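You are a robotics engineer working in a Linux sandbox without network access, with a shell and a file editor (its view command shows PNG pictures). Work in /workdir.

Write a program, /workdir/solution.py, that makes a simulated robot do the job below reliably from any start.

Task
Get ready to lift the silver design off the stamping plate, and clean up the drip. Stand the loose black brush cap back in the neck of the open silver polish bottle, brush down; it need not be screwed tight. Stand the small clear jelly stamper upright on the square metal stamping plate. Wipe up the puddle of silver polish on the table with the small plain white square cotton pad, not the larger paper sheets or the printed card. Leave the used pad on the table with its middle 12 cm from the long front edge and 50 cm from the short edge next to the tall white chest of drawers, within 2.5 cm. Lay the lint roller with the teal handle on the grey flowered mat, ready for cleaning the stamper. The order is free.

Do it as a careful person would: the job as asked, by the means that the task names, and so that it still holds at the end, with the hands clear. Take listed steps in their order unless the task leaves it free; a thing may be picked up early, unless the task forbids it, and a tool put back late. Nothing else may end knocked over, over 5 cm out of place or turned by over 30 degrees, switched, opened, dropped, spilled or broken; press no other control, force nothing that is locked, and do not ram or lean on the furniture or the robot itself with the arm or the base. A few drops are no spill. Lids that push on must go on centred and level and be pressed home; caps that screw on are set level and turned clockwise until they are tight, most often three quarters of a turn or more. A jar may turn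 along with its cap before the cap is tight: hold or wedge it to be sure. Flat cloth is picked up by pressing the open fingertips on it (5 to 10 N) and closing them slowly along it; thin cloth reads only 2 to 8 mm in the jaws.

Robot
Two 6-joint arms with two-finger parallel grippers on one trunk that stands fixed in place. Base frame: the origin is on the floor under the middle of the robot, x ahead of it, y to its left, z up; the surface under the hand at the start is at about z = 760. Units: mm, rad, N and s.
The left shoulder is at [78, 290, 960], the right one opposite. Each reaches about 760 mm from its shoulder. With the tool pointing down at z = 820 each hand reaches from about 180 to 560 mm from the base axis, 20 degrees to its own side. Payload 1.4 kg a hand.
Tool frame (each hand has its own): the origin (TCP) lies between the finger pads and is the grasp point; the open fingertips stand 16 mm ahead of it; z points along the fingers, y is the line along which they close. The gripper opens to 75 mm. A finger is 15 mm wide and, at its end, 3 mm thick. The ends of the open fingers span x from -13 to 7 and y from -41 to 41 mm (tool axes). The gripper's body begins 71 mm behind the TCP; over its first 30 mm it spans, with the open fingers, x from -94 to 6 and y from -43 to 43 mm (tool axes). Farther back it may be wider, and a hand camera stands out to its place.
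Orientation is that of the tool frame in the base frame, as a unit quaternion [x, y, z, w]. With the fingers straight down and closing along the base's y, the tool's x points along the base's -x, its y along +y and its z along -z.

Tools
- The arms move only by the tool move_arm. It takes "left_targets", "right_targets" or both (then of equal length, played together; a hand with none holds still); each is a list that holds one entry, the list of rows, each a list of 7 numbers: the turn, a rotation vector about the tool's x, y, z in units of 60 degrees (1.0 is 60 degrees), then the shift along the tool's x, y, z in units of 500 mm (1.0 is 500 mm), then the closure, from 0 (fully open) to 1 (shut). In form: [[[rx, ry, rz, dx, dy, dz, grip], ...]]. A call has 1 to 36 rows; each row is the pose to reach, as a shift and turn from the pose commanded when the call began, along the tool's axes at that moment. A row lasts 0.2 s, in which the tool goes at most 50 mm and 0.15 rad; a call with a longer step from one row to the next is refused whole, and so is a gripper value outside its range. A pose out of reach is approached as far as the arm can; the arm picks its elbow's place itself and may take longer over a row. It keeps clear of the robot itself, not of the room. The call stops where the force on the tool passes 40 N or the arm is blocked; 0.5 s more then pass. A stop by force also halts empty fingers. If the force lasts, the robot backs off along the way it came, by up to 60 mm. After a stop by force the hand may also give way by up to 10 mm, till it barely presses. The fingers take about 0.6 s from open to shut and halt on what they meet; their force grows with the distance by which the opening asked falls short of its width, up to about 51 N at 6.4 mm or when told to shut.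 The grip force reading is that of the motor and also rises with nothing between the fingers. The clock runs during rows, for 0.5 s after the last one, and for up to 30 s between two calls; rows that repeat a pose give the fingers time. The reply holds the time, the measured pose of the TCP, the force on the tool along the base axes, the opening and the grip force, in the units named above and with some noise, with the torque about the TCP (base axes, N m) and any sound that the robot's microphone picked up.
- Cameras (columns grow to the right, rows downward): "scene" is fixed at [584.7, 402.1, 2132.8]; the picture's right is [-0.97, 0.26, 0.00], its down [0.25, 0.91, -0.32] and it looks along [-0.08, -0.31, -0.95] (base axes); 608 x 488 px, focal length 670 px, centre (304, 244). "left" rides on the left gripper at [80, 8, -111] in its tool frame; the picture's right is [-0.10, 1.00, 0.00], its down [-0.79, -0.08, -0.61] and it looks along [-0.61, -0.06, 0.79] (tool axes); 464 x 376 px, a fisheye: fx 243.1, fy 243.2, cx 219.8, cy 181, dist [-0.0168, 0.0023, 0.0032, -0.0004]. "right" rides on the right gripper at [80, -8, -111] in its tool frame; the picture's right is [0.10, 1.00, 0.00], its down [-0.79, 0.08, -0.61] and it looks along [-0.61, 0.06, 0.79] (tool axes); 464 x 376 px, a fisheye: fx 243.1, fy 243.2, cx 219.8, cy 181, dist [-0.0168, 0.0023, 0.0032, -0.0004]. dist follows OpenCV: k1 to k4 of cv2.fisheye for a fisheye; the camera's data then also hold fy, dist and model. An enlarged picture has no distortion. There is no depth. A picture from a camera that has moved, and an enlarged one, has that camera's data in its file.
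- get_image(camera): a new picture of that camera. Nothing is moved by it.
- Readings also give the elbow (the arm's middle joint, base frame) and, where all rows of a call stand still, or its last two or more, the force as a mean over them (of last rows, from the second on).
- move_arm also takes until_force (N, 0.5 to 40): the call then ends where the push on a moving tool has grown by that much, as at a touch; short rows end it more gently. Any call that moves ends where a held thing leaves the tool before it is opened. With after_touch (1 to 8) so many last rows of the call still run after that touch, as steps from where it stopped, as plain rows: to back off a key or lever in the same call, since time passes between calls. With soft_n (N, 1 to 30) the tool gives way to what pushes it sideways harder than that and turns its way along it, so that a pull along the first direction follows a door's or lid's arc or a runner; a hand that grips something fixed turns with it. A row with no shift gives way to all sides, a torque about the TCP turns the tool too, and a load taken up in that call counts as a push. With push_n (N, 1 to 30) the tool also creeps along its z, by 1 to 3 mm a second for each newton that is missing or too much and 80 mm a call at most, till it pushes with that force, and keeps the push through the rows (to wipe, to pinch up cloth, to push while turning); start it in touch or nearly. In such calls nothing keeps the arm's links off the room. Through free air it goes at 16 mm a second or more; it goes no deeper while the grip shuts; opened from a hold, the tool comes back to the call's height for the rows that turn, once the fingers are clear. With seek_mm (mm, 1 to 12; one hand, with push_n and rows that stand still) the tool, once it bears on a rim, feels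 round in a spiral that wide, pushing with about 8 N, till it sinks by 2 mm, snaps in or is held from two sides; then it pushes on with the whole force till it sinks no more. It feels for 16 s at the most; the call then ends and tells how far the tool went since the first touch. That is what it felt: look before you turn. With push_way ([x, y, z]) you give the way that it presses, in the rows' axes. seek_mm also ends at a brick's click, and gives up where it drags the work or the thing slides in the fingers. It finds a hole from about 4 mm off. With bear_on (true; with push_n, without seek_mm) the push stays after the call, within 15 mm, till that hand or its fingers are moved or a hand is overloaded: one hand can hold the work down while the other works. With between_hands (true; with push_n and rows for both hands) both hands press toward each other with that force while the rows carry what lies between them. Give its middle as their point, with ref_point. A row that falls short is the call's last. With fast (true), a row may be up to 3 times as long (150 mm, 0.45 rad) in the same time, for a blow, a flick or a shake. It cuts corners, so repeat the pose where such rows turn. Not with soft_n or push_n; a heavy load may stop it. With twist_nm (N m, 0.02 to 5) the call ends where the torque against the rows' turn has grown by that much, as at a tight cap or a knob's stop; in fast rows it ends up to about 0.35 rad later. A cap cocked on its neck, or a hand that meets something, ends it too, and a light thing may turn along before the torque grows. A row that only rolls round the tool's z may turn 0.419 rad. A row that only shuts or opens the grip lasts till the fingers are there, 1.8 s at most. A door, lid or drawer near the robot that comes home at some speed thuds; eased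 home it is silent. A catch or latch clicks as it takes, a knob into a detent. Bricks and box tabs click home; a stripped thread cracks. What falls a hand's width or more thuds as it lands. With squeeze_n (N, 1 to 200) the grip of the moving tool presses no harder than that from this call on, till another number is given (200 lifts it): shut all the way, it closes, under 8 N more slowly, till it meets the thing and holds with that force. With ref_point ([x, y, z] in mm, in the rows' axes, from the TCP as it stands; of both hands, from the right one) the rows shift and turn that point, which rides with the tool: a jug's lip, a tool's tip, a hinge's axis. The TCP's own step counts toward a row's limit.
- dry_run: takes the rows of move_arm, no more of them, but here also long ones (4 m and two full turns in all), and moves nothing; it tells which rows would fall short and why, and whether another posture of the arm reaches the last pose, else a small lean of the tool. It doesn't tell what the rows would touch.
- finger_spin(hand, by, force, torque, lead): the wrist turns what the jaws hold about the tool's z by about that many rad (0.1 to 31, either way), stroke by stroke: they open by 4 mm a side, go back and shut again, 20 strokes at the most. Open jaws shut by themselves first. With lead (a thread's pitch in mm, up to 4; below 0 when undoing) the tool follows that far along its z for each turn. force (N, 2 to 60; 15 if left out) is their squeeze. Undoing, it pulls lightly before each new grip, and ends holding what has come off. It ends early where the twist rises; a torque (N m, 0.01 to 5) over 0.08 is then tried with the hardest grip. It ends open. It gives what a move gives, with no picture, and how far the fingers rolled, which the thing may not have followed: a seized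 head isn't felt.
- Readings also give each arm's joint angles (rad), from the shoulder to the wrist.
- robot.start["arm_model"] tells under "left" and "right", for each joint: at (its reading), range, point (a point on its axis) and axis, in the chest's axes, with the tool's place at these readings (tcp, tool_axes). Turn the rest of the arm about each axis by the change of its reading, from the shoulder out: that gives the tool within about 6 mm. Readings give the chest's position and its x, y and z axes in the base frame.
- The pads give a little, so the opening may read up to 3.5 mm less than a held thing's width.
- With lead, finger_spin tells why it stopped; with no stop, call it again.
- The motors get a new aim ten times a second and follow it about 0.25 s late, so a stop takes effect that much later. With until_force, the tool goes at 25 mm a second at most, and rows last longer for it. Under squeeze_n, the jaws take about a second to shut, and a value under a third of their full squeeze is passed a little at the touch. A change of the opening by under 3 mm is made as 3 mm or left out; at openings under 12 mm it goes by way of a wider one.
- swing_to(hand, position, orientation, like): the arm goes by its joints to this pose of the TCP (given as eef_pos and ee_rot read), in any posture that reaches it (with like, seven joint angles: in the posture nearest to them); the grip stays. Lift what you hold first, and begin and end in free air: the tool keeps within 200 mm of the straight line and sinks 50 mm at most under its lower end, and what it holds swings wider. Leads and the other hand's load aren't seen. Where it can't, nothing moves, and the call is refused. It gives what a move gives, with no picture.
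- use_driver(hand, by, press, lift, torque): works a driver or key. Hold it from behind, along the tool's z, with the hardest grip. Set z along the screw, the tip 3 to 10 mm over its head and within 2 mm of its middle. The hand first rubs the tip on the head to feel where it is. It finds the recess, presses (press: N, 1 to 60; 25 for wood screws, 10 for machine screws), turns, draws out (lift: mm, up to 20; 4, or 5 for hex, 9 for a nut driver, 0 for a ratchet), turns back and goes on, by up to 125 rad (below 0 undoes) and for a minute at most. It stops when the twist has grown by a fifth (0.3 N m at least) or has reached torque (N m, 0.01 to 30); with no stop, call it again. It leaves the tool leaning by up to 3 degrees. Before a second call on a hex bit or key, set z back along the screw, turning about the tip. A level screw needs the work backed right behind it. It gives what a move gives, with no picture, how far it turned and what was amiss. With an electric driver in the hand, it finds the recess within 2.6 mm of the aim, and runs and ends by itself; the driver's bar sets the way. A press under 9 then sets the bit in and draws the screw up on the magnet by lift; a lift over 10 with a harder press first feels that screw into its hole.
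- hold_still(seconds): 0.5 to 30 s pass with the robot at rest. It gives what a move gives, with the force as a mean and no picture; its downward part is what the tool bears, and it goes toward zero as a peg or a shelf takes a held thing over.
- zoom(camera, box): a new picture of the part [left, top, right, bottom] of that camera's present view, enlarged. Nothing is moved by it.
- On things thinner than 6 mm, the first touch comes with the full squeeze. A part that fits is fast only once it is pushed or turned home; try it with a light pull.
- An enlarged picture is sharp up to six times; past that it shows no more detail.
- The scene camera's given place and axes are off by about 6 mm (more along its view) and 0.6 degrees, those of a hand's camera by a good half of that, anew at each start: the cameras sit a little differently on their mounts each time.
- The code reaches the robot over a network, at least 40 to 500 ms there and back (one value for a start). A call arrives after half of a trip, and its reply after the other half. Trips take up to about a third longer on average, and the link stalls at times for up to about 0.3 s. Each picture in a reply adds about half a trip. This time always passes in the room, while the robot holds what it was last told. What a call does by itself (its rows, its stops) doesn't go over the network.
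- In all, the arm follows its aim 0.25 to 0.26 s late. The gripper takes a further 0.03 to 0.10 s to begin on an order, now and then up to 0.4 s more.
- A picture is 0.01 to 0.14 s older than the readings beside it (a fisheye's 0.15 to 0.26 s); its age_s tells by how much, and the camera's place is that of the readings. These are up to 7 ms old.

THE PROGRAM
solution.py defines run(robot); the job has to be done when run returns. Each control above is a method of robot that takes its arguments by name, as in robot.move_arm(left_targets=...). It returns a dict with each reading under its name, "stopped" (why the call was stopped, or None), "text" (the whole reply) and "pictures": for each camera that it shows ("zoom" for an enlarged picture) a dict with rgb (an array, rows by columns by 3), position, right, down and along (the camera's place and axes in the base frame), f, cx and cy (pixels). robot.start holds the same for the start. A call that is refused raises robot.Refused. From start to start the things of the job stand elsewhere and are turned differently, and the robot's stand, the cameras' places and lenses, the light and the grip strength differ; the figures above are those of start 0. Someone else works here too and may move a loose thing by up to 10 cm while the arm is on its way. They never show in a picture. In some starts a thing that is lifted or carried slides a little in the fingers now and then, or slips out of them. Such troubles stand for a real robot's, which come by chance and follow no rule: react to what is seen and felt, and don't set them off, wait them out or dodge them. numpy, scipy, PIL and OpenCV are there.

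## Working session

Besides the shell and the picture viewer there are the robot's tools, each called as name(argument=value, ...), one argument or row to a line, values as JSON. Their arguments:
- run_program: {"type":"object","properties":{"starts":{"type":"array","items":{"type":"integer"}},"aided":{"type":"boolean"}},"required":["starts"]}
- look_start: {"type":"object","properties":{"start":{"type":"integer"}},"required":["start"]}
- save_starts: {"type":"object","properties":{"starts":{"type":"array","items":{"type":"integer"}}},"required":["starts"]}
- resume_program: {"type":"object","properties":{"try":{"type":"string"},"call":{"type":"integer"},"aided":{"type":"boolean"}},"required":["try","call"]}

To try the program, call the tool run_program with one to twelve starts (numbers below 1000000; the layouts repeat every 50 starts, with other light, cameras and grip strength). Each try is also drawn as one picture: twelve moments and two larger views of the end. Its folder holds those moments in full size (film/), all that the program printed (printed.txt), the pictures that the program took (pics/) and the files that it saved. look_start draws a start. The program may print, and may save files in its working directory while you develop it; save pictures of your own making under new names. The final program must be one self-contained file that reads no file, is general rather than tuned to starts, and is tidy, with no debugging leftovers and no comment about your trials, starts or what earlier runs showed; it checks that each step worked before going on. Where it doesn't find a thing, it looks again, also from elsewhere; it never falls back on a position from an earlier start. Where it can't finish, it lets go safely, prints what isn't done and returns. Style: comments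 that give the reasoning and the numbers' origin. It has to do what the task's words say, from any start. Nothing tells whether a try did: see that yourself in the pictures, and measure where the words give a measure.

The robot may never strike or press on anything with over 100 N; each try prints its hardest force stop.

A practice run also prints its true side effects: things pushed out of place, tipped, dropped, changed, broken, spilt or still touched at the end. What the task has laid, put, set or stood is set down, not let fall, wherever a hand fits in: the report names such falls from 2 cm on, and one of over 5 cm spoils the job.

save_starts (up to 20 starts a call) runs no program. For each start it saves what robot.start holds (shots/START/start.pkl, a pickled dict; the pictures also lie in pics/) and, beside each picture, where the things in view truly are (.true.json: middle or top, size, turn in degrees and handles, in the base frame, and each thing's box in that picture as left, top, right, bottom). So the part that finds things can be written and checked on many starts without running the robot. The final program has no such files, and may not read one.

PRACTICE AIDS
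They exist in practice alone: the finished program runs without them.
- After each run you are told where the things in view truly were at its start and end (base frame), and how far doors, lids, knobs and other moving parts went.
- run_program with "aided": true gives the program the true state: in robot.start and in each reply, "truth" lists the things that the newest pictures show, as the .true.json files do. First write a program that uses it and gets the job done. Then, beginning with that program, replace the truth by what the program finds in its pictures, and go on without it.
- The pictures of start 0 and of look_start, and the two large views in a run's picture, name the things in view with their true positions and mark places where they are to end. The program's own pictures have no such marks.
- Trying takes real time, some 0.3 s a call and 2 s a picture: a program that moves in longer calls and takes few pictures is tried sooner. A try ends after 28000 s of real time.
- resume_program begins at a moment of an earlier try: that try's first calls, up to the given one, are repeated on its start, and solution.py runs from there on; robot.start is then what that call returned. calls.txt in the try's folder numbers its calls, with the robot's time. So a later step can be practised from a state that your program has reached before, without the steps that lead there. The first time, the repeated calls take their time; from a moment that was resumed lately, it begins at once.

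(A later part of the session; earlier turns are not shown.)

View /workdir/v/a.png

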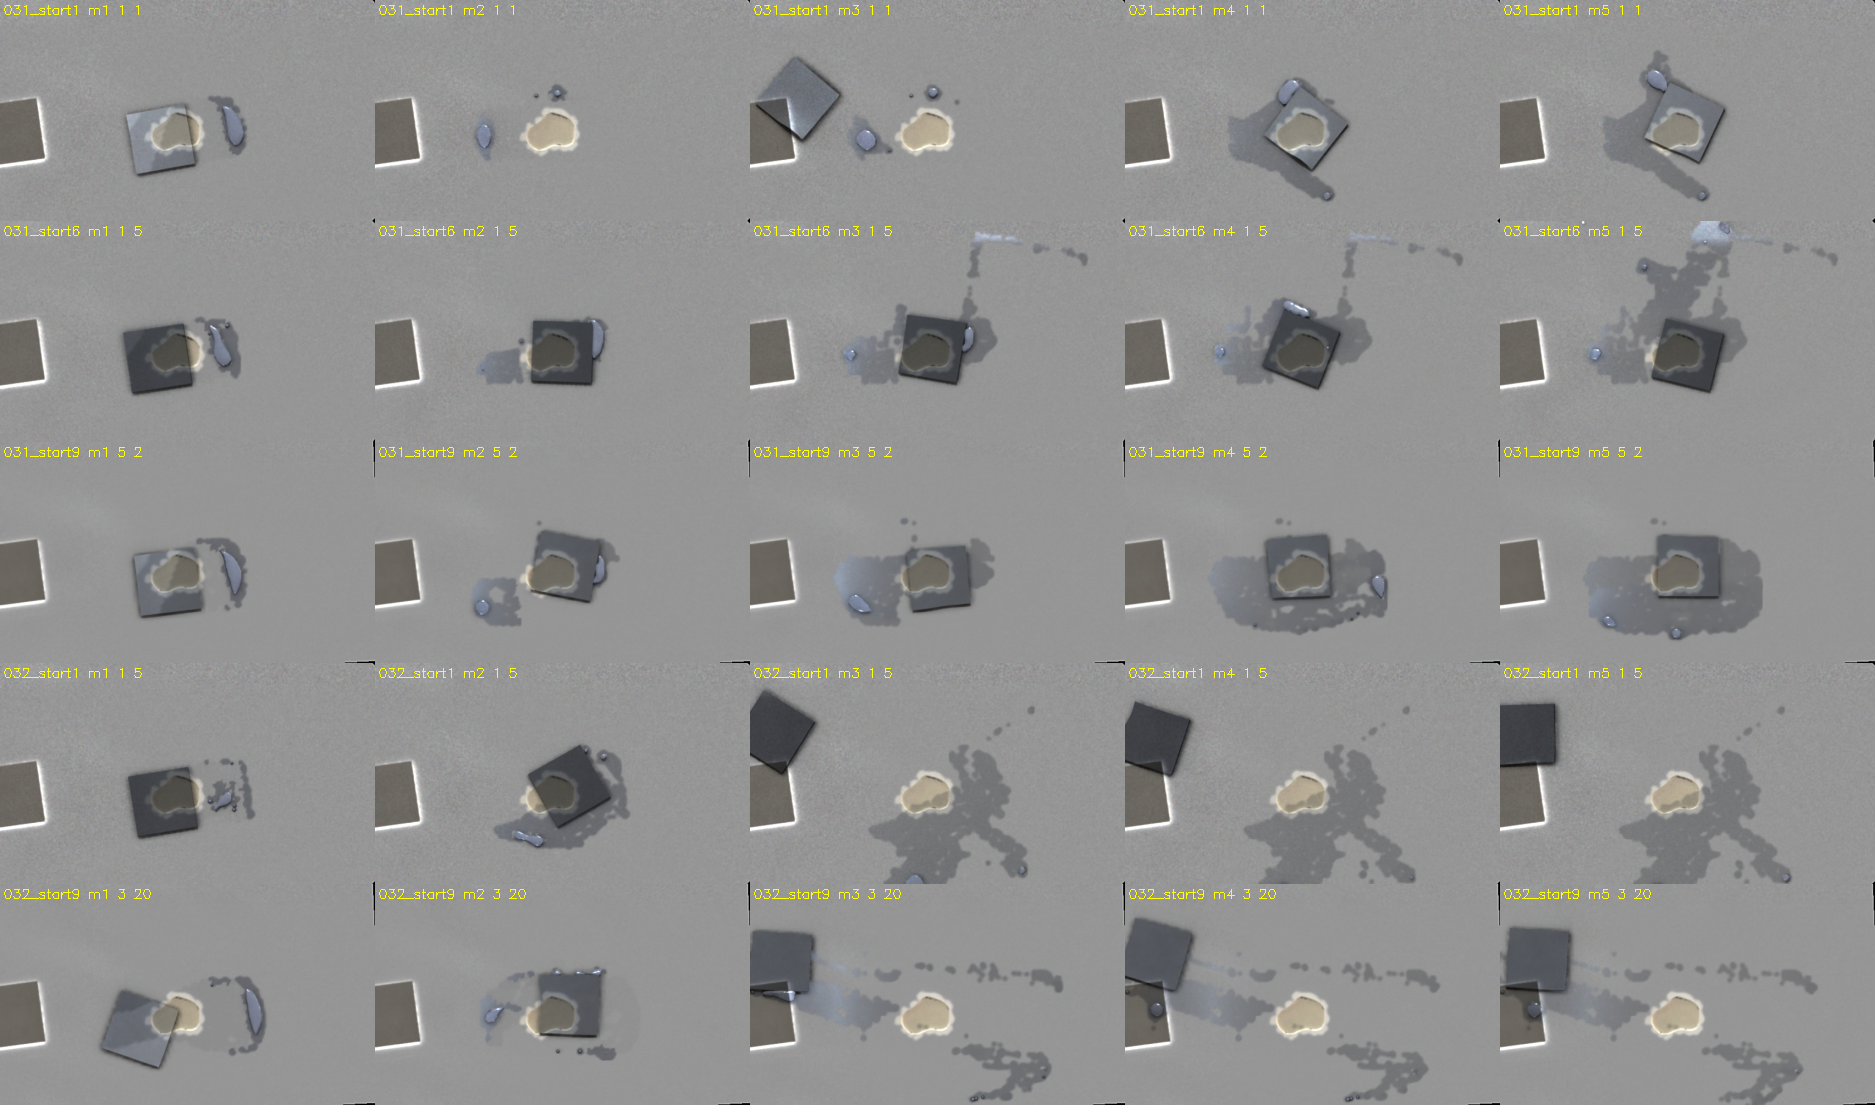

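```bash
cd /workdir && python - <<'E'
from ed import *
f='f_survey.py'
sub(f,'''    """What the scene camera shows while the arms are parked."""

    def __init__(self, mat, bottle):''','''    """What the scene camera shows while the arms are parked; left tells where hands have left things."""

    def __init__(self, mat, left):''')
sub(f,"self.places, self.bottle = {}, bottle","self.places, self.left = {}, left")
cut(f,'''        """Notes the place at which a plan''',"        if shape is STAMPER:",'''        """Notes the place at which a plan shows a thing, if it does.

        Where a hand has just seen it, a fainter outline will do: the soaked pad is as dull as the table.
        """
        found = [(x, score, shape.least) for x, score in shape.find(plan, 12)]
        if shape in self.left:
            found.insert(0, (*shape.fit(plan.view, self.left[shape], 4, plan), 0.7 * shape.least))
        for x, score, least in found:
            if score > least and self._credible(shape, x, score, plan):
                self.places[shape] = x
                return

    def _credible(self, shape, x, score, plan):
        if shape is CAPPED:  # the other bottles have caps, too
            return self[BOTTLE] is None and CAPPED in self.left and np.linalg.norm(x - self.left[CAPPED]) < 110
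''')
sub(f,'''        labels, _ = ndimage.label(broad((tint > 0.035) & bare, 2))
        found = []
        for label, box in enumerate(ndimage.find_objects(labels), 1):
            around = tuple(slice(max(side.start - 8, 0), side.stop + 8) for side in box)
            patch = labels[around] == label
''','''        bluish = np.uint8(broad((tint > 0.03) & bare, 2))
        labels, _ = ndimage.label(cv2.morphologyEx(bluish, cv2.MORPH_CLOSE, disc(8)))  # a shadow can split it
        found = []
        for label, box in enumerate(ndimage.find_objects(labels), 1):
            around = tuple(slice(max(side.start - 8, 0), side.stop + 8) for side in box)
            patch = labels[around] == label
''')
h='h_job.py'
sub(h,"self.survey = self.bottle = self.pad_goal = None\n","self.survey = self.pad_goal = None\n        self.left = {}\n")
cut(h,"        self.survey = Survey(self.mat, self.bottle)","    def other_plans","        self.survey = Survey(self.mat, self.left)\n\n")
sub(h,'''        self.bottle = self.survey[BOTTLE]
        self.perform(CapErrand(self.arms, self.survey))
''','''        errand = CapErrand(self.arms, self.survey)
        self.perform(errand)
        self.left[CAPPED] = errand.bottle
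''')
sub(h,'''        self.perform(PadSlide(self.arms, self.survey, stops + [(*self.pad_goal, 6)]))
''','''        self.slide_pad(stops)
''')
sub(h,'''        if not self.pad_lies():
            self.perform(PadSlide(self.arms, self.survey, [(*self.pad_goal, 6)]))
''','''        if not self.pad_lies():
            self.slide_pad([])

    def slide_pad(self, stops):
        slide = PadSlide(self.arms, self.survey, stops + [(*self.pad_goal, 6)])
        try:
            self.perform(slide)
        finally:
            self.left[PAD] = slide.x
''')
s=open('devrun.py').read()
s=s.replace("def survey_after(r,S,mat,bottle):","def survey_after(r,S,mat,left):")
a=s.index("def steer_after");b=s.index("wrap(M.PadSlide,'press'")
s=s[:a]+'''def cap_truth(e):
    T=truth_of(e)
    if 'polish brush cap' in T and 'silver stamping polish' in T:
        L=[t for t in ST['r'].last['truth'] if t['name']=='polish brush cap' and 'centre' in t];b=T['silver stamping polish'];c=min(L,key=lambda t:np.linalg.norm(np.subtract(t['centre'],b['centre'])))
        return f"true {np.array(c['centre'])-[*b['centre'][:2],0]} tilt {c['tilt']} bottle {b['centre']}"
    return ''
def steer_after(r,e,s,h,*b):
    d=e.where(32)-e.where(31);log(f'  steer s {s:.0f} h {h:.0f} miss',r,f'tilt {np.degrees(np.arccos(-d[2])):.1f} | mid',e.where(30.5)+[0,0,808.5],cap_truth(e))
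wrap(M.CapErrand,'steer',steer_after)
wrap(M.CapErrand,'hover',lambda r,e,s,*b:log(f' HOVER {s:.0f} after {(ST["r"].n-ST["n0"])//3} at',e.where(s),cap_truth(e)),settle_before)
wrap(M.CapErrand,'top_height',lambda r,e:log(f' TOP {r:.1f} q {ST["q"]:.2f}',cap_truth(e)))
'''+s[b:]
open('devrun.py','w').write(s)
s=open('exp5.py').read().replace("j.survey=j.bottle=j.pad_goal=j.puddle=None","j.left={};j.survey=j.pad_goal=None");open('exp5.py','w').write(s)
E
cat > exp11.py <<'E'
from exp5 import *
PAD.least_close=0.05
def run(robot):
    try: run_(robot)
    except Exception as e:
        import traceback;log(traceback.format_exc());print(repr(e)[:150])
def run_(robot):
    s=int(os.getcwd().split('start')[-1]);v=dict(dict(push=1,step=5,up=None,off=0,op=24,end=38,wait=0,back=5),**VARIANT[s]);print(*(f'{k}{x}' for k,x in VARIANT[s].items()))
    j,a=begin(robot);S=j.survey;P=S.puddles()[0].mean(0)[:2]
    def measure(t):
        mid=at_height(P+[-20,10],760);pl=Plan(j.mat.scene.cover(corners(mid,(100,170)),.4),mid,(100,170),.5);dev.keep('m'+t,pl.view)
    class E(PadSlide):
        def over(s,h): p,R=super().over(h);return p+[0,v['off'],0],R
    def go(to,step,tol):
        for k in range(5):
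            way=at_height(to+[0,v['off']]-a.pose()[0][:2],0)
            if np.linalg.norm(way)<tol: break
            a.glide(a.pose()[0]+way,step,push_n=e.PUSH);a.locate()
        e.x=np.r_[a.pose()[0][:2]-[0,v['off']],e.x[2]]
    def snap(t): dev.keep('w'+t,a.picture(),x=e.x)
    measure('0');e=E([a],S,[(*(P+[0,40]),5)]);e.OPENING,e.PUSH=v['op'],v['push']
    a.swing([a.aside(300,400,.5),a.solve(*e.over(130))[0]],opening=e.OPENING);e.press();go(P-[0,72],5,7)
    if v['up'] is None: go(P+[0,v['end']],v['step'],15)
    else:
        a.play([(a.aim[0]+v['up']*UP,a.aim[1])]*2);p=a.pose()[0];a.glide(at_height(P+[0,v['end']+v['off']],p[2]),v['step']);a.locate();e.x=np.r_[a.pose()[0][:2]-[0,v['off']],e.x[2]]
    snap('0');log('F',a.reply['right_contact_force'],a.pose()[0]);e.PUSH=1
    if v['wait']: robot.hold_still(seconds=v['wait']);snap('1')
    go(P-[0,75],v['back'],15);e.release();a.withdraw();measure('1')
VARIANT={9:dict(up=1.5),1:dict(up=1.5),6:dict(up=3),13:dict(step=4),0:dict(step=6),4:dict(up=1.5,step=3),19:dict(up=1.5,step=7),2:dict(off=-15),8:dict(off=-15,step=2.5),7:dict(op=8),10:dict(push=6,wait=20),11:dict(op=40,push=4)}
E
printf "import sys; sys.path.insert(0,'/workdir')\nfrom exp11 import run\n" > solution.py; python -c "
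import os;os.chdir('/tmp');import sys;sys.path.insert(0,'/workdir');import exp11"
cat > t56.py <<'E'
from data import *
ims=[]
for run in sorted(d[5:] for p in sys.argv[1:] for d in glob.glob(f'runs/{p}*')):
    name=open(f'runs/{run}/printed.txt').read().replace('\n',' ')[:60]
    try: A=dev.views(run,M)
    except Exception: continue
    V=[v for v in A if v.tag[0]=='m' and v.tag!='mat']
    if len(V)<2: print(run,name,'--');continue
    pls=[Plan([v],v.hit(np.array(v.size/2),760),np.array(v.rgb.shape[:2])*.25-1,.5) for v in V];pl=pls[0];P=pl.points.mean((0,1))+[20,-10,0]
    hole=(np.linalg.norm((pl.points-P)/[26,32,1],axis=-1)<1)|(block(PAD.find(pl,2)[0][0],0,0,(31,31))[0](pl.points)<=0)
    r=cv2.GaussianBlur(pl.view.rgb.astype(np.float32),(0,0),1)
    for col in range(r.shape[1]):
        m=hole[:,col]
        if m.any():
            for ch in range(3): r[m,col,ch]=np.interp(np.where(m)[0],np.where(~m)[0],r[~m,col,ch])
    line=f'{run:12s}{name:34s}'
    for k,pl in enumerate(pls):
        q=np.log(cv2.GaussianBlur(pl.view.rgb.astype(np.float32),(0,0),1)+1)-np.log(r+1);q-=np.median(q,(0,1));t=q[...,2]-q[...,0];x=PAD.find(pl,2)[0][0];dd=block(x,0,0,(27.5,27.5))[0](pl.points)
        near=(np.abs(pl.points-P-[0,25,0])[...,:2]<[55,85]).all(-1)&(dd>2)
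        if k==0: top=np.median(t[np.linalg.norm(pl.points-P,axis=-1)<10]);continue
        bead=broad((t>.55*top)&near,1);film=broad((q.mean(2)<-.035)&near,1)&~bead
        line+=f' | pad {np.exp(np.median(q[block(x,0,0,(20,20))[0](pl.points)<=0])):.2f} bead {bead.sum()/4:4.0f} film {film.sum()/4:5.0f}'
        im=np.uint8(np.clip(150*np.exp(2.5*q),0,255))[110:370,90:560];ims.append(label(cv2.resize(im,None,fx=.68,fy=.68,interpolation=cv2.INTER_AREA),f'{run[9:]} {name}'))
    print(line)
save('v/a.png',tile(ims,4))
E
python t56.py 033_
```

```text
033_start0  1 1.5 3                            | pad 0.96 bead  405 film  1175
033_start1  1 3 None                           | pad 0.85 bead  405 film  1438
033_start13 9 5 None                           | pad 0.73 bead  136 film  1325
033_start19 1 5 1.5                            | pad 0.71 bead   13 film  1916
033_start2  7 2 pinch                          | pad 1.00 bead  471 film   918
033_start4  1 7 None                           | pad 0.93 bead  387 film  1792
033_start6  4 5 None                           | pad 0.73 bead  110 film  1604
033_start9  1 5 None                           | pad 0.72 bead  244 film  1693
```

run_program(
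  starts=[9,1,6,13,0,4,19,2,8,7,10,11],
  aided=true,
)

```text
start 9: the program ran to its end; ended at 148 s after 86 calls; force stops 0; side effects: none; picture: runs/042_start9/film.png
truly, at the start (base frame, mm): polish brush cap middle [591.0, 35.0, 770.0], turned 32.0 degrees; silver stamping polish middle [497.0, 64.0, 785.0], turned -37.0 degrees; jelly stamper middle [633.0, 139.0, 784.0], turned -161.0 degrees; penguin stamping plate middle [589.0, 62.0, 762.0], turned 126.0 degrees; cotton pad middle [350.0, -100.0, 761.0], its own corners [[319.0, -77.0, 761.0], [327.0, -131.0, 761.0], [381.0, -123.0, 761.0], [373.0, -69.0, 761.0]], 100% lying open; table front strip top [305.0, 50.0, 760.0], turned -90.0 degrees; lint roller middle [339.0, 461.0, 783.0], turned 3.0 degrees; flowered work mat middle [598.0, 50.0, 761.0], turned -90.0 degrees; practice nail on the grey stand middle [483.0, 165.0, 778.0], turned -78.0 degrees; practice nail on the white stand middle [490.0, 220.0, 778.0], turned -95.0 degrees; practice nail on the pink stand middle [500.0, 305.0, 777.0], turned -86.0 degrees; polish brush cap middle [505.0, -205.0, 798.0], turned -115.0 degrees; practice nail on the black stand middle [550.0, 225.0, 778.0], turned -104.0 degrees; blue stamping polish middle [505.0, -205.0, 783.0], turned -115.0 degrees; practice nail on the yellow stand middle [505.0, 365.0, 777.0], turned -68.0 degrees; sticky roll middle [390.0, 463.0, 783.0], turned to -0.0 degrees (shut 0.0, open 360.0)
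truly, at the end (base frame, mm): polish brush cap middle [591.0, 35.0, 770.0], turned 32.0 degrees; silver stamping polish middle [497.0, 64.0, 785.0], turned -37.0 degrees; jelly stamper middle [633.0, 139.0, 784.0], turned -161.0 degrees; penguin stamping plate middle [589.0, 62.0, 762.0], turned 126.0 degrees; cotton pad middle [348.0, -20.0, 761.0], its own corners [[311.0, -10.0, 761.0], [338.0, -58.0, 761.0], [386.0, -30.0, 761.0], [358.0, 17.0, 761.0]], 100% lying open; table front strip top [305.0, 50.0, 760.0], turned -90.0 degrees; lint roller middle [339.0, 461.0, 783.0], turned 3.0 degrees; flowered work mat middle [598.0, 50.0, 761.0], turned -90.0 degrees; sticky roll middle [390.0, 463.0, 783.0], turned to -0.0 degrees (shut 0.0, open 360.0)
truly, parts that move: sticky roll turns from 0 (shut) to 360 (open) degrees: -0 at the start, -0 to -0 on the way, -0 at the end; jelly stamper head slides from 0 (shut) to 4 (open) mm: -0 at the start, -0 to -0 on the way, -0 at the end
up1.5

start 1: the program ran to its end; ended at 141 s after 91 calls; force stops 0; side effects: none; picture: runs/042_start1/film.png
truly, at the start (base frame, mm): polish brush cap middle [591.0, 35.0, 770.0], turned 32.0 degrees; silver stamping polish middle [506.0, 38.0, 785.0], turned 76.0 degrees; jelly stamper middle [612.0, 233.0, 784.0], turned 47.0 degrees; penguin stamping plate middle [589.0, 62.0, 762.0], turned 126.0 degrees; cotton pad middle [350.0, -100.0, 761.0], its own corners [[319.0, -77.0, 761.0], [327.0, -131.0, 761.0], [381.0, -123.0, 761.0], [373.0, -69.0, 761.0]], 100% lying open; table front strip top [305.0, 50.0, 760.0], turned -90.0 degrees; lint roller middle [381.0, 378.0, 783.0], turned -129.0 degrees; flowered work mat middle [598.0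, 50.0, 761.0], turned -90.0 degrees; practice nail on the grey stand middle [483.0, 165.0, 778.0], turned -78.0 degrees; sticky roll middle [349.0, 338.0, 783.0], turned to -0.0 degrees (shut 0.0, open 360.0); practice nail on the white stand middle [490.0, 220.0, 778.0], turned -95.0 degrees; polish brush cap middle [505.0, -205.0, 798.0], turned -115.0 degrees; blue stamping polish middle [505.0, -205.0, 783.0], turned -115.0 degrees; practice nail on the pink stand middle [500.0, 305.0, 777.0], turned -86.0 degrees; practice nail on the black stand middle [550.0, 225.0, 778.0], turned -104.0 degrees; polish brush cap middle [515.0, -265.0, 798.0], turned -101.0 degrees
truly, at the end (base frame, mm): polish brush cap middle [591.0, 35.0, 770.0], turned 32.0 degrees; silver stamping polish middle [506.0, 38.0, 785.0], turned 76.0 degrees; jelly stamper middle [612.0, 233.0, 784.0], turned 47.0 degrees; penguin stamping plate middle [589.0, 62.0, 762.0], turned 126.0 degrees; cotton pad middle [354.0, -22.0, 761.0], its own corners [[323.0, 2.0, 761.0], [329.0, -52.0, 761.0], [384.0, -46.0, 761.0], [378.0, 8.0, 761.0]], 100% lying open; table front strip top [305.0, 50.0, 760.0], turned -90.0 degrees; lint roller middle [381.0, 378.0, 783.0], turned -129.0 degrees; flowered work mat middle [598.0, 50.0, 761.0], turned -90.0 degrees; sticky roll middle [349.0, 338.0, 783.0], turned to -0.0 degrees (shut 0.0, open 360.0)
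truly, parts that move: sticky roll turns from 0 (shut) to 360 (open) degrees: -0 at the start, -0 to -0 on the way, -0 at the end; jelly stamper head slides from 0 (shut) to 4 (open) mm: -0 at the start, -0 to -0 on the way, -0 at the end
up1.5

start 6: the program ran to its end; ended at 168 s after 91 calls; force stops 0; side effects: none; picture: runs/042_start6/film.png
truly, at the start (base frame, mm): polish brush cap middle [591.0, 35.0, 770.0], turned 32.0 degrees; silver stamping polish middle [516.0, 60.0, 785.0], turned 91.0 degrees; jelly stamper middle [595.0, 154.0, 784.0], turned -146.0 degrees; penguin stamping plate middle [589.0, 62.0, 762.0], turned 126.0 degrees; cotton pad middle [350.0, -100.0, 761.0], its own corners [[319.0, -77.0, 761.0], [327.0, -131.0, 761.0], [381.0, -123.0, 761.0], [373.0, -69.0, 761.0]], 100% lying open; table front strip top [305.0, 50.0, 760.0], turned -90.0 degrees; lint roller middle [353.0, 393.0, 783.0], turned -154.0 degrees; flowered work mat middle [598.0, 50.0, 761.0], turned -90.0 degrees; sticky roll middle [306.0, 370.0, 783.0], turned to -0.0 degrees (shut 0.0, open 360.0); practice nail on the white stand middle [490.0, 220.0, 778.0], turned -95.0 degrees; practice nail on the grey stand middle [483.0, 165.0, 778.0], turned -78.0 degrees; practice nail on the pink stand middle [500.0, 305.0, 777.0], turned -86.0 degrees; practice nail on the yellow stand middle [505.0, 365.0, 777.0], turned -68.0 degrees; practice nail on the black stand middle [550.0, 225.0, 778.0], turned -104.0 degrees; practice nail on the green stand middle [560.0, 305.0, 777.0], turned -77.0 degrees; jelly stamper head middle [595.0, 154.0, 813.0], slid to -0.0 (shut 0.0, open 4.0)
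truly, at the end (base frame, mm): polish brush cap middle [591.0, 35.0, 770.0], turned 32.0 degrees; silver stamping polish middle [516.0, 60.0, 785.0], turned 91.0 degrees; jelly stamper middle [595.0, 154.0, 784.0], turned -146.0 degrees; penguin stamping plate middle [589.0, 62.0, 762.0], turned 126.0 degrees; cotton pad middle [354.0, -26.0, 761.0], its own corners [[322.0, -3.0, 761.0], [331.0, -58.0, 761.0], [385.0, -49.0, 761.0], [376.0, 6.0, 761.0]], 100% lying open; table front strip top [305.0, 50.0, 760.0], turned -90.0 degrees; lint roller middle [353.0, 393.0, 783.0], turned -154.0 degrees; flowered work mat middle [598.0, 50.0, 761.0], turned -90.0 degrees; sticky roll middle [306.0, 370.0, 783.0], turned to -0.0 degrees (shut 0.0, open 360.0)
truly, parts that move: sticky roll turns from 0 (shut) to 360 (open) degrees: -0 at the start, -0 to -0 on the way, -0 at the end; jelly stamper head slides from 0 (shut) to 4 (open) mm: -0 at the start, -0 to -0 on the way, -0 at the end
up3

start 13: the program ran to its end; ended at 142 s after 84 calls; force stops 0; side effects: none; picture: runs/042_start13/film.png
truly, at the start (base frame, mm): polish brush cap middle [591.0, 35.0, 770.0], turned 32.0 degrees; silver stamping polish middle [498.0, -122.0, 785.0], turned -55.0 degrees; jelly stamper middle [663.0, 157.0, 784.0], turned -100.0 degrees; penguin stamping plate middle [589.0, 62.0, 762.0], turned 126.0 degrees; cotton pad middle [350.0, -100.0, 761.0], its own corners [[319.0, -77.0, 761.0], [327.0, -131.0, 761.0], [381.0, -123.0, 761.0], [373.0, -69.0, 761.0]], 100% lying open; table front strip top [305.0, 50.0, 760.0], turned -90.0 degrees; lint roller middle [345.0, 330.0, 783.0], turned -165.0 degrees; flowered work mat middle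 [598.0, 50.0, 761.0], turned -90.0 degrees; sticky roll middle [295.0, 316.0, 783.0], turned to -0.0 degrees (shut 0.0, open 360.0); polish brush cap middle [505.0, -205.0, 798.0], turned -115.0 degrees; blue stamping polish middle [505.0, -205.0, 783.0], turned -115.0 degrees; polish brush cap middle [515.0, -265.0, 798.0], turned -101.0 degrees; practice nail on the grey stand middle [483.0, 165.0, 778.0], turned -78.0 degrees; practice nail on the white stand middle [490.0, 220.0, 778.0], turned -95.0 degrees; white stamping polish middle [515.0, -265.0, 783.0], turned -101.0 degrees; polish brush cap middle [575.0, -210.0, 798.0], turned -87.0 degrees
truly, at the end (base frame, mm): polish brush cap middle [591.0, 35.0, 770.0], turned 32.0 degrees; silver stamping polish middle [498.0, -122.0, 785.0], turned -55.0 degrees; jelly stamper middle [663.0, 157.0, 784.0], turned -100.0 degrees; penguin stamping plate middle [589.0, 62.0, 762.0], turned 126.0 degrees; cotton pad middle [351.0, -26.0, 761.0], its own corners [[322.0, 0.0, 761.0], [326.0, -55.0, 761.0], [381.0, -52.0, 761.0], [377.0, 3.0, 761.0]], 100% lying open; table front strip top [305.0, 50.0, 760.0], turned -90.0 degrees; lint roller middle [345.0, 330.0, 783.0], turned -165.0 degrees; flowered work mat middle [598.0, 50.0, 761.0], turned -90.0 degrees; sticky roll middle [295.0, 316.0, 783.0], turned to -0.0 degrees (shut 0.0, open 360.0)
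truly, parts that move: sticky roll turns from 0 (shut) to 360 (open) degrees: -0 at the start, -0 to -0 on the way, -0 at the end; jelly stamper head slides from 0 (shut) to 4 (open) mm: -0 at the start, -0 to -0 on the way, -0 at the end
step4

start 0: the program did not end by itself; ended at 40 s after 31 calls; force stops 0; side effects: none; picture: runs/042_start0/film.png
truly, at the start (base frame, mm): polish brush cap middle [641.0, 35.0, 770.0], turned 32.0 degrees; silver stamping polish middle [564.0, 45.0, 785.0], turned -66.0 degrees; jelly stamper middle [654.0, 183.0, 784.0], turned -109.0 degrees; penguin stamping plate middle [639.0, 62.0, 762.0], turned 126.0 degrees; cotton pad middle [400.0, -100.0, 761.0], its own corners [[369.0, -77.0, 761.0], [377.0, -131.0, 761.0], [431.0, -123.0, 761.0], [423.0, -69.0, 761.0]], 100% lying open; table front strip top [355.0, 50.0, 760.0], turned -90.0 degrees; lint roller middle [380.0, 295.0, 783.0], turned -150.0 degrees; flowered work mat middle [648.0, 50.0, 761.0], turned -90.0 degrees; sticky roll middle [336.0, 270.0, 783.0], turned to -0.0 degrees (shut 0.0, open 360.0); practice nail on the grey stand middle [533.0, 165.0, 778.0], turned -78.0 degrees; practice nail on the white stand middle [540.0, 220.0, 778.0], turned -95.0 degrees; polish brush cap middle [555.0, -205.0, 798.0], turned -115.0 degrees; practice nail on the pink stand middle [550.0, 305.0, 777.0], turned -86.0 degrees; practice nail on the black stand middle [600.0, 225.0, 778.0], turned -104.0 degrees; blue stamping polish middle [555.0, -205.0, 783.0], turned -115.0 degrees; jelly stamper head middle [654.0, 183.0, 813.0], slid to -0.0 (shut 0.0, open 4.0)
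truly, at the end (base frame, mm): polish brush cap middle [641.0, 35.0, 770.0], turned 32.0 degrees; silver stamping polish middle [564.0, 45.0, 785.0], turned -66.0 degrees; jelly stamper middle [654.0, 183.0, 784.0], turned -109.0 degrees; penguin stamping plate middle [639.0, 62.0, 762.0], turned 126.0 degrees; cotton pad middle [400.0, -100.0, 761.0], its own corners [[369.0, -77.0, 761.0], [377.0, -131.0, 761.0], [431.0, -123.0, 761.0], [423.0, -69.0, 761.0]], 100% lying open; table front strip top [355.0, 50.0, 760.0], turned -90.0 degrees; lint roller middle [380.0, 295.0, 783.0], turned -150.0 degrees; flowered work mat middle [648.0, 50.0, 761.0], turned -90.0 degrees; sticky roll middle [336.0, 270.0, 783.0], turned to -0.0 degrees (shut 0.0, open 360.0)
truly, parts that move: sticky roll turns from 0 (shut) to 360 (open) degrees: -0 at the start, -0 to -0 on the way, -0 at the end; jelly stamper head slides from 0 (shut) to 4 (open) mm: -0 at the start, -0 to -0 on the way, -0 at the end
step6

start 4: the program ran to its end; ended at 178 s after 83 calls; force stops 0; side effects: none; picture: runs/042_start4/film.png
truly, at the start (base frame, mm): polish brush cap middle [591.0, -15.0, 770.0], turned 32.0 degrees; silver stamping polish middle [530.0, -147.0, 785.0], turned -17.0 degrees; jelly stamper middle [720.0, 177.0, 784.0], turned 75.0 degrees; penguin stamping plate middle [589.0, 12.0, 762.0], turned 126.0 degrees; cotton pad middle [350.0, -150.0, 761.0], its own corners [[319.0, -127.0, 761.0], [327.0, -181.0, 761.0], [381.0, -173.0, 761.0], [373.0, -119.0, 761.0]], 100% lying open; table front strip top [305.0, 0.0, 760.0], turned -90.0 degrees; lint roller middle [358.0, 186.0, 783.0], turned 73.0 degrees; flowered work mat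 middle [598.0, 0.0, 761.0], turned -90.0 degrees; sticky roll middle [373.0, 236.0, 783.0], turned to -0.0 degrees (shut 0.0, open 360.0); practice nail on the grey stand middle [483.0, 115.0, 778.0], turned -78.0 degrees; practice nail on the white stand middle [490.0, 170.0, 778.0], turned -95.0 degrees; polish brush cap middle [505.0, -255.0, 798.0], turned -115.0 degrees; blue stamping polish middle [505.0, -255.0, 783.0], turned -115.0 degrees; practice nail on the pink stand middle [500.0, 255.0, 777.0], turned -86.0 degrees; polish brush cap middle [515.0, -315.0, 798.0], turned -101.0 degrees; practice nail on the black stand middle [550.0, 175.0, 778.0], turned -104.0 degrees
truly, at the end (base frame, mm): polish brush cap middle [591.0, -15.0, 770.0], turned 32.0 degrees; silver stamping polish middle [530.0, -147.0, 785.0], turned -17.0 degrees; jelly stamper middle [720.0, 177.0, 784.0], turned 75.0 degrees; penguin stamping plate middle [589.0, 12.0, 762.0], turned 126.0 degrees; cotton pad middle [353.0, -77.0, 761.0], its own corners [[325.0, -50.0, 761.0], [326.0, -105.0, 761.0], [381.0, -103.0, 761.0], [380.0, -48.0, 761.0]], 100% lying open; table front strip top [305.0, 0.0, 760.0], turned -90.0 degrees; lint roller middle [358.0, 186.0, 783.0], turned 73.0 degrees; flowered work mat middle [598.0, 0.0, 761.0], turned -90.0 degrees; sticky roll middle [373.0, 236.0, 783.0], turned to -0.0 degrees (shut 0.0, open 360.0)
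truly, parts that move: sticky roll turns from 0 (shut) to 360 (open) degrees: -0 at the start, -0 to -0 on the way, -0 at the end
up1.5 step3

start 19: the program ran to its end; ended at 144 s after 97 calls; force stops 0; side effects: none; picture: runs/042_start19/film.png
truly, at the start (base frame, mm): polish brush cap middle [591.0, -15.0, 770.0], turned 32.0 degrees; silver stamping polish middle [531.0, -102.0, 785.0], turned 47.0 degrees; jelly stamper middle [539.0, 105.0, 784.0], turned -112.0 degrees; penguin stamping plate middle [589.0, 12.0, 762.0], turned 126.0 degrees; cotton pad middle [350.0, -150.0, 761.0], its own corners [[319.0, -127.0, 761.0], [327.0, -181.0, 761.0], [381.0, -173.0, 761.0], [373.0, -119.0, 761.0]], 100% lying open; table front strip top [305.0, 0.0, 760.0], turned -90.0 degrees; lint roller middle [331.0, 259.0, 783.0], turned 119.0 degrees; flowered work mat middle [598.0, 0.0, 761.0], turned -90.0 degrees; sticky roll middle [306.0, 304.0, 783.0], turned to -0.0 degrees (shut 0.0, open 360.0); polish brush cap middle [505.0, -255.0, 798.0], turned -115.0 degrees; practice nail on the grey stand middle [483.0, 115.0, 778.0], turned -78.0 degrees; practice nail on the white stand middle [490.0, 170.0, 778.0], turned -95.0 degrees; jelly stamper head middle [539.0, 105.0, 813.0], slid to -0.0 (shut 0.0, open 4.0); blue stamping polish middle [505.0, -255.0, 783.0], turned -115.0 degrees; practice nail on the pink stand middle [500.0, 255.0, 777.0], turned -86.0 degrees; polish brush cap middle [515.0, -315.0, 798.0], turned -101.0 degrees
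truly, at the end (base frame, mm): polish brush cap middle [591.0, -15.0, 770.0], turned 32.0 degrees; silver stamping polish middle [531.0, -102.0, 785.0], turned 47.0 degrees; jelly stamper middle [539.0, 105.0, 784.0], turned -112.0 degrees; penguin stamping plate middle [589.0, 12.0, 762.0], turned 126.0 degrees; cotton pad middle [351.0, -73.0, 761.0], its own corners [[323.0, -47.0, 761.0], [325.0, -102.0, 761.0], [380.0, -100.0, 761.0], [378.0, -45.0, 761.0]], 100% lying open; table front strip top [305.0, 0.0, 760.0], turned -90.0 degrees; lint roller middle [331.0, 259.0, 783.0], turned 119.0 degrees; flowered work mat middle [598.0, 0.0, 761.0], turned -90.0 degrees; sticky roll middle [306.0, 304.0, 783.0], turned to -0.0 degrees (shut 0.0, open 360.0); polish brush cap middle [520.0, -380.0, 798.0], turned -59.0 degrees
truly, parts that move: sticky roll turns from 0 (shut) to 360 (open) degrees: -0 at the start, -0 to -0 on the way, -0 at the end; jelly stamper head slides from 0 (shut) to 4 (open) mm: -0 at the start, -0 to -0 on the way, -0 at the end
up1.5 step7

start 2: the program ran to its end; ended at 156 s after 85 calls; force stops 0; side effects: none; picture: runs/042_start2/film.png
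truly, at the start (base frame, mm): polish brush cap middle [641.0, -15.0, 770.0], turned 32.0 degrees; silver stamping polish middle [572.0, -12.0, 785.0], turned 156.0 degrees; jelly stamper middle [662.0, 178.0, 784.0], turned -6.0 degrees; penguin stamping plate middle [639.0, 12.0, 762.0], turned 126.0 degrees; cotton pad middle [400.0, -150.0, 761.0], its own corners [[369.0, -127.0, 761.0], [377.0, -181.0, 761.0], [431.0, -173.0, 761.0], [423.0, -119.0, 761.0]], 100% lying open; table front strip top [355.0, 0.0, 760.0], turned -90.0 degrees; lint roller middle [353.0, 170.0, 783.0], turned -140.0 degrees; flowered work mat middle [648.0, 0.0, 761.0], turned -90.0 degrees; sticky roll middle [314.0, 137.0, 783.0], turned to -0.0 degrees (shut 0.0, open 360.0); practice nail on the grey stand middle [533.0, 115.0, 778.0], turned -78.0 degrees; practice nail on the white stand middle [540.0, 170.0, 778.0], turned -95.0 degrees; practice nail on the pink stand middle [550.0, 255.0, 777.0], turned -86.0 degrees; practice nail on the black stand middle [600.0, 175.0, 778.0], turned -104.0 degrees; polish brush cap middle [555.0, -255.0, 798.0], turned -115.0 degrees; practice nail on the yellow stand middle [555.0, 315.0, 777.0], turned -68.0 degrees; practice nail on the green stand middle [610.0, 255.0, 777.0], turned -77.0 degrees
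truly, at the end (base frame, mm): polish brush cap middle [641.0, -15.0, 770.0], turned 32.0 degrees; silver stamping polish middle [572.0, -12.0, 785.0], turned 156.0 degrees; jelly stamper middle [662.0, 178.0, 784.0], turned -6.0 degrees; penguin stamping plate middle [639.0, 12.0, 762.0], turned 126.0 degrees; cotton pad middle [401.0, -73.0, 761.0], its own corners [[371.0, -49.0, 761.0], [377.0, -103.0, 761.0], [431.0, -98.0, 761.0], [425.0, -43.0, 761.0]], 100% lying open; table front strip top [355.0, 0.0, 760.0], turned -90.0 degrees; lint roller middle [353.0, 170.0, 783.0], turned -140.0 degrees; flowered work mat middle [648.0, 0.0, 761.0], turned -90.0 degrees
truly, parts that move: sticky roll turns from 0 (shut) to 360 (open) degrees: -0 at the start, -0 to -0 on the way, -0 at the end; jelly stamper head slides from 0 (shut) to 4 (open) mm: -0 at the start, -0 to -0 on the way, -0 at the end
off-15

start 8: the program ran to its end; ended at 137 s after 90 calls; force stops 0; side effects: none; picture: runs/042_start8/film.png
truly, at the start (base frame, mm): polish brush cap middle [541.0, -15.0, 770.0], turned 32.0 degrees; silver stamping polish middle [482.0, 77.0, 785.0], turned -80.0 degrees; jelly stamper middle [651.0, 59.0, 784.0], turned 85.0 degrees; penguin stamping plate middle [539.0, 12.0, 762.0], turned 126.0 degrees; cotton pad middle [300.0, -150.0, 761.0], its own corners [[269.0, -127.0, 761.0], [277.0, -181.0, 761.0], [331.0, -173.0, 761.0], [323.0, -119.0, 761.0]], 100% lying open; table front strip top [255.0, 0.0, 760.0], turned -90.0 degrees; lint roller middle [268.0, 289.0, 783.0], turned 38.0 degrees; flowered work mat middle [548.0, 0.0, 761.0], turned -90.0 degrees; practice nail on the grey stand middle [433.0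, 115.0, 778.0], turned -78.0 degrees; practice nail on the white stand middle [440.0, 170.0, 778.0], turned -95.0 degrees; polish brush cap middle [455.0, -255.0, 798.0], turned -115.0 degrees; sticky roll middle [308.0, 321.0, 783.0], turned to -0.0 degrees (shut 0.0, open 360.0); blue stamping polish middle [455.0, -255.0, 783.0], turned -115.0 degrees; practice nail on the pink stand middle [450.0, 255.0, 777.0], turned -86.0 degrees; practice nail on the black stand middle [500.0, 175.0, 778.0], turned -104.0 degrees; polish brush cap middle [465.0, -315.0, 798.0], turned -101.0 degrees
truly, at the end (base frame, mm): polish brush cap middle [541.0, -15.0, 770.0], turned 32.0 degrees; silver stamping polish middle [482.0, 77.0, 785.0], turned -80.0 degrees; jelly stamper middle [651.0, 59.0, 784.0], turned 85.0 degrees; penguin stamping plate middle [539.0, 12.0, 762.0], turned 126.0 degrees; cotton pad middle [303.0, -70.0, 761.0], its own corners [[273.0, -46.0, 761.0], [279.0, -101.0, 761.0], [334.0, -94.0, 761.0], [327.0, -40.0, 761.0]], 100% lying open; table front strip top [255.0, 0.0, 760.0], turned -90.0 degrees; lint roller middle [268.0, 289.0, 783.0], turned 38.0 degrees; flowered work mat middle [548.0, 0.0, 761.0], turned -90.0 degrees; sticky roll middle [308.0, 321.0, 783.0], turned to -0.0 degrees (shut 0.0, open 360.0); polish brush cap middle [470.0, -380.0, 798.0], turned -59.0 degrees; polish brush cap middle [465.0, -315.0, 798.0], turned -101.0 degrees; gel polish bottle middle [470.0, -380.0, 783.0], turned -59.0 degrees; clean-up brush middle [465.0, 423.0, 764.0], turned 3.0 degrees; white stamping polish middle [465.0, -315.0, 783.0], turned -101.0 degrees; polish brush cap middle [455.0, -255.0, 798.0], turned -115.0 degrees; dotting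 tool middle [462.0, 381.0, 764.0], turned -4.0 degrees
truly, parts that move: sticky roll turns from 0 (shut) to 360 (open) degrees: -0 at the start, -0 to -0 on the way, -0 at the end; jelly stamper head slides from 0 (shut) to 4 (open) mm: -0 at the start, -0 to -0 on the way, -0 at the end
off-15 step2.5

start 7: the program ran to its end; ended at 129 s after 77 calls; force stops 0; side effects: none; picture: runs/042_start7/film.png
truly, at the start (base frame, mm): polish brush cap middle [641.0, 36.0, 770.0], turned 32.0 degrees; silver stamping polish middle [580.0, -128.0, 785.0], turned -116.0 degrees; jelly stamper middle [654.0, 167.0, 784.0], turned 163.0 degrees; penguin stamping plate middle [639.0, 62.0, 762.0], turned 127.0 degrees; cotton pad middle [400.0, -100.0, 761.0], its own corners [[369.0, -77.0, 761.0], [377.0, -131.0, 761.0], [431.0, -123.0, 761.0], [423.0, -69.0, 761.0]], 100% lying open; table front strip top [355.0, 50.0, 760.0], turned -90.0 degrees; lint roller middle [296.0, 218.0, 783.0], turned 125.0 degrees; flowered work mat middle [648.0, 50.0, 761.0], turned -90.0 degrees; sticky roll middle [267.0, 260.0, 783.0], turned to -0.0 degrees (shut 0.0, open 360.0); polish brush cap middle [555.0, -205.0, 798.0], turned -115.0 degrees; practice nail on the grey stand middle [533.0, 165.0, 778.0], turned -78.0 degrees; blue stamping polish middle [555.0, -205.0, 783.0], turned -115.0 degrees; polish brush cap middle [565.0, -265.0, 798.0], turned -101.0 degrees; practice nail on the white stand middle [540.0, 220.0, 778.0], turned -95.0 degrees; white stamping polish middle [565.0, -265.0, 783.0], turned -101.0 degrees; polish brush cap middle [625.0, -210.0, 798.0], turned -87.0 degrees
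truly, at the end (base frame, mm): polish brush cap middle [641.0, 36.0, 770.0], turned 32.0 degrees; silver stamping polish middle [580.0, -128.0, 785.0], turned -116.0 degrees; jelly stamper middle [654.0, 167.0, 784.0], turned 163.0 degrees; penguin stamping plate middle [639.0, 62.0, 762.0], turned 127.0 degrees; cotton pad middle [401.0, -27.0, 761.0], its own corners [[378.0, 3.0, 761.0], [371.0, -51.0, 761.0], [426.0, -57.0, 761.0], [430.0, -2.0, 761.0]], 100% lying open; table front strip top [355.0, 50.0, 760.0], turned -90.0 degrees; lint roller middle [296.0, 218.0, 783.0], turned 125.0 degrees; flowered work mat middle [648.0, 50.0, 761.0], turned -90.0 degrees; sticky roll middle [267.0, 260.0, 783.0], turned to -0.0 degrees (shut 0.0, open 360.0)
truly, parts that move: sticky roll turns from 0 (shut) to 360 (open) degrees: -0 at the start, -0 to -0 on the way, -0 at the end; jelly stamper head slides from 0 (shut) to 4 (open) mm: -0 at the start, -0 to -0 on the way, -0 at the end
op8

start 10: the program ran to its end; ended at 173 s after 98 calls; force stops 0; side effects: none; picture: runs/042_start10/film.png
truly, at the start (base frame, mm): polish brush cap middle [591.0, 85.0, 770.0], turned 32.0 degrees; silver stamping polish middle [543.0, -40.0, 785.0], turned 62.0 degrees; jelly stamper middle [649.0, 183.0, 784.0], turned -82.0 degrees; penguin stamping plate middle [589.0, 112.0, 762.0], turned 126.0 degrees; cotton pad middle [350.0, -50.0, 761.0], its own corners [[319.0, -27.0, 761.0], [327.0, -81.0, 761.0], [381.0, -73.0, 761.0], [373.0, -19.0, 761.0]], 100% lying open; table front strip top [305.0, 100.0, 760.0], turned -90.0 degrees; lint roller middle [240.0, 258.0, 783.0], turned -63.0 degrees; flowered work mat middle [598.0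, 100.0, 761.0], turned -90.0 degrees; sticky roll middle [263.0, 212.0, 783.0], turned to -0.0 degrees (shut 0.0, open 360.0); practice nail on the grey stand middle [483.0, 215.0, 778.0], turned -78.0 degrees; practice nail on the white stand middle [490.0, 270.0, 778.0], turned -95.0 degrees; practice nail on the pink stand middle [500.0, 355.0, 777.0], turned -86.0 degrees; polish brush cap middle [505.0, -155.0, 798.0], turned -115.0 degrees; practice nail on the black stand middle [550.0, 275.0, 778.0], turned -104.0 degrees; blue stamping polish middle [505.0, -155.0, 783.0], turned -115.0 degrees; practice nail on the yellow stand middle [505.0, 415.0, 777.0], turned -68.0 degrees
truly, at the end (base frame, mm): polish brush cap middle [591.0, 85.0, 770.0], turned 32.0 degrees; silver stamping polish middle [543.0, -40.0, 785.0], turned 62.0 degrees; jelly stamper middle [649.0, 183.0, 784.0], turned -82.0 degrees; penguin stamping plate middle [589.0, 112.0, 762.0], turned 126.0 degrees; cotton pad middle [351.0, 31.0, 761.0], its own corners [[317.0, 50.0, 761.0], [331.0, -3.0, 761.0], [384.0, 11.0, 761.0], [370.0, 65.0, 761.0]], 100% lying open; table front strip top [305.0, 100.0, 760.0], turned -90.0 degrees; lint roller middle [240.0, 258.0, 783.0], turned -63.0 degrees; flowered work mat middle [598.0, 100.0, 761.0], turned -90.0 degrees; sticky roll middle [263.0, 212.0, 783.0], turned to -0.0 degrees (shut 0.0, open 360.0)
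truly, parts that move: sticky roll turns from 0 (shut) to 360 (open) degrees: -0 at the start, -0 to -0 on the way, -0 at the end; jelly stamper head slides from 0 (shut) to 4 (open) mm: -0 at the start, -0 to -0 on the way, -0 at the end
push6 wait20

start 11: the program ran to its end; ended at 160 s after 84 calls; force stops 0; side effects: none; picture: runs/042_start11/film.png
truly, at the start (base frame, mm): polish brush cap middle [591.0, 85.0, 770.0], turned 32.0 degrees; silver stamping polish middle [473.0, 1.0, 785.0], turned -4.0 degrees; jelly stamper middle [687.0, 254.0, 784.0], turned 119.0 degrees; penguin stamping plate middle [589.0, 112.0, 762.0], turned 126.0 degrees; cotton pad middle [350.0, -50.0, 761.0], its own corners [[319.0, -27.0, 761.0], [327.0, -81.0, 761.0], [381.0, -73.0, 761.0], [373.0, -19.0, 761.0]], 100% lying open; table front strip top [305.0, 100.0, 760.0], turned -90.0 degrees; lint roller middle [274.0, 499.0, 783.0], turned -155.0 degrees; flowered work mat middle [598.0, 100.0, 761.0], turned -90.0 degrees; practice nail on the grey stand middle [483.0, 215.0, 778.0], turned -78.0 degrees; practice nail on the white stand middle [490.0, 270.0, 778.0], turned -95.0 degrees; polish brush cap middle [505.0, -155.0, 798.0], turned -115.0 degrees; practice nail on the pink stand middle [500.0, 355.0, 777.0], turned -86.0 degrees; blue stamping polish middle [505.0, -155.0, 783.0], turned -115.0 degrees; sticky roll middle [227.0, 477.0, 783.0], turned to -0.0 degrees (shut 0.0, open 360.0); polish brush cap middle [515.0, -215.0, 798.0], turned -101.0 degrees; practice nail on the black stand middle [550.0, 275.0, 778.0], turned -104.0 degrees
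truly, at the end (base frame, mm): polish brush cap middle [591.0, 85.0, 770.0], turned 32.0 degrees; silver stamping polish middle [473.0, 1.0, 785.0], turned -4.0 degrees; jelly stamper middle [687.0, 254.0, 784.0], turned 119.0 degrees; penguin stamping plate middle [589.0, 112.0, 762.0], turned 126.0 degrees; cotton pad middle [353.0, 31.0, 761.0], its own corners [[322.0, 53.0, 761.0], [331.0, -1.0, 761.0], [385.0, 9.0, 761.0], [375.0, 63.0, 761.0]], 100% lying open; table front strip top [305.0, 100.0, 760.0], turned -90.0 degrees; lint roller middle [274.0, 499.0, 783.0], turned -155.0 degrees; flowered work mat middle [598.0, 100.0, 761.0], turned -90.0 degrees; sticky roll middle [227.0, 477.0, 783.0], turned to -0.0 degrees (shut 0.0, open 360.0); practice nail on the yellow stand middle [505.0, 415.0, 777.0], turned -68.0 degrees
truly, parts that move: sticky roll turns from 0 (shut) to 360 (open) degrees: -0 at the start, -0 to -0 on the way, -0 at the end; jelly stamper head slides from 0 (shut) to 4 (open) mm: -0 at the start, -0 to -0 on the way, -0 at the end
op40 push4
```

```bash
cd /workdir; tail -5 runs/042_start0/printed.txt | cut -c1-300; tail -3 runs/042_start0/log.txt; ls runs/042_start0; tail -2 runs/042_start0/calls.txt | cut -c1-300; python t56.py 042_
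```

```text
step6
calls.pkl
calls.txt
film
film.png
log.txt
pics
printed.txt
solution.py
30 39.9 s zoom
31 39.9 s zoom
042_start1  up1.5                              | pad 0.72 bead  227 film  1299
042_start10 push6 wait20                       | pad 0.74 bead  171 film  1171
042_start11 op40 push4                         | pad 0.73 bead  262 film  1119
042_start13 step4                              | pad 0.88 bead  276 film  1130
042_start19 up1.5 step7                        | pad 0.93 bead  375 film  1100
042_start2  off-15                             | pad 0.72 bead  285 film   850
042_start4  up1.5 step3                        | pad 0.82 bead  232 film  1106
042_start6  up3                                | pad 0.72 bead  302 film  1278
042_start7  op8                                | pad 0.72 bead  180 film   997
042_start8  off-15 step2.5                     | pad 0.86 bead  445 film   996
042_start9  up1.5                              | pad 0.71 bead  188 film  1275
```

View /workdir/v/a.png

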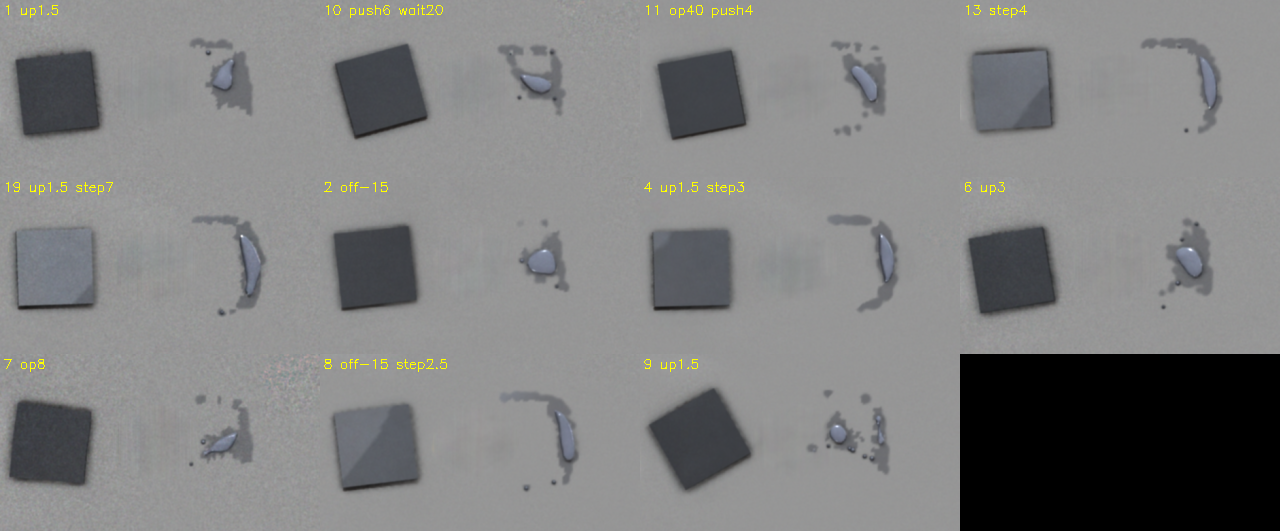

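```bash
cd /workdir && free -m | head -2; cat /sys/fs/cgroup/memory.max /sys/fs/cgroup/memory.events 2>/dev/null | tr '\n' ' '; cat > t57.py <<'E'
from data import *
ims=[]
for run in sys.argv[1:]:
    for v in dev.views(run,M):
        if v.tag[0]=='w' and len(v.tag)==2:
            im=v.sample(grid(lifted(v.extra['x'],761)+[0,8,0],(45,50),.27)).astype(float)
            ims.append(label(np.uint8(np.clip((im-np.median(im))*1.6+140,0,255)),f"{run} {v.tag} {open(f'runs/{run}/printed.txt').readline().strip()}"))
save('v/a.png',tile(ims,4))
E
cat > t58.py <<'E'
import resource,dev,sys
M=dev.load();r=dev.Replay('040_start8')
def mem(t): print(t,resource.getrusage(0).ru_maxrss//1024,end='; ')
for C,n in ((M.Mat,'refresh'),(M.Survey,'__init__'),(M.Errand,'__init__'),(M.Arm,'find_fingers'),(M.Job,'calibrate')):
    def w(f,t):
        def g(*a,**k): x=f(*a,**k);mem(t);return x
        return g
    setattr(C,n,w(getattr(C,n),C.__name__+n))
mem('start')
try: M.Job(r).work()
except dev.End as e: print(e)
E
python t58.py; python t57.py 042_start10 042_start9 042_start6 042_start7 042_start13 042_start19 042_start4
```

```text
               total        used        free      shared  buff/cache   available
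Mem:            3984         354        3303          13         553        3630
start 109; Armfind_fingers 131; Armfind_fingers 132; Matrefresh 238; Jobcalibrate 246; Jobcalibrate 246; Matrefresh 280; Survey__init__ 723; Errand__init__ 723; (62, 'move_arm')
```

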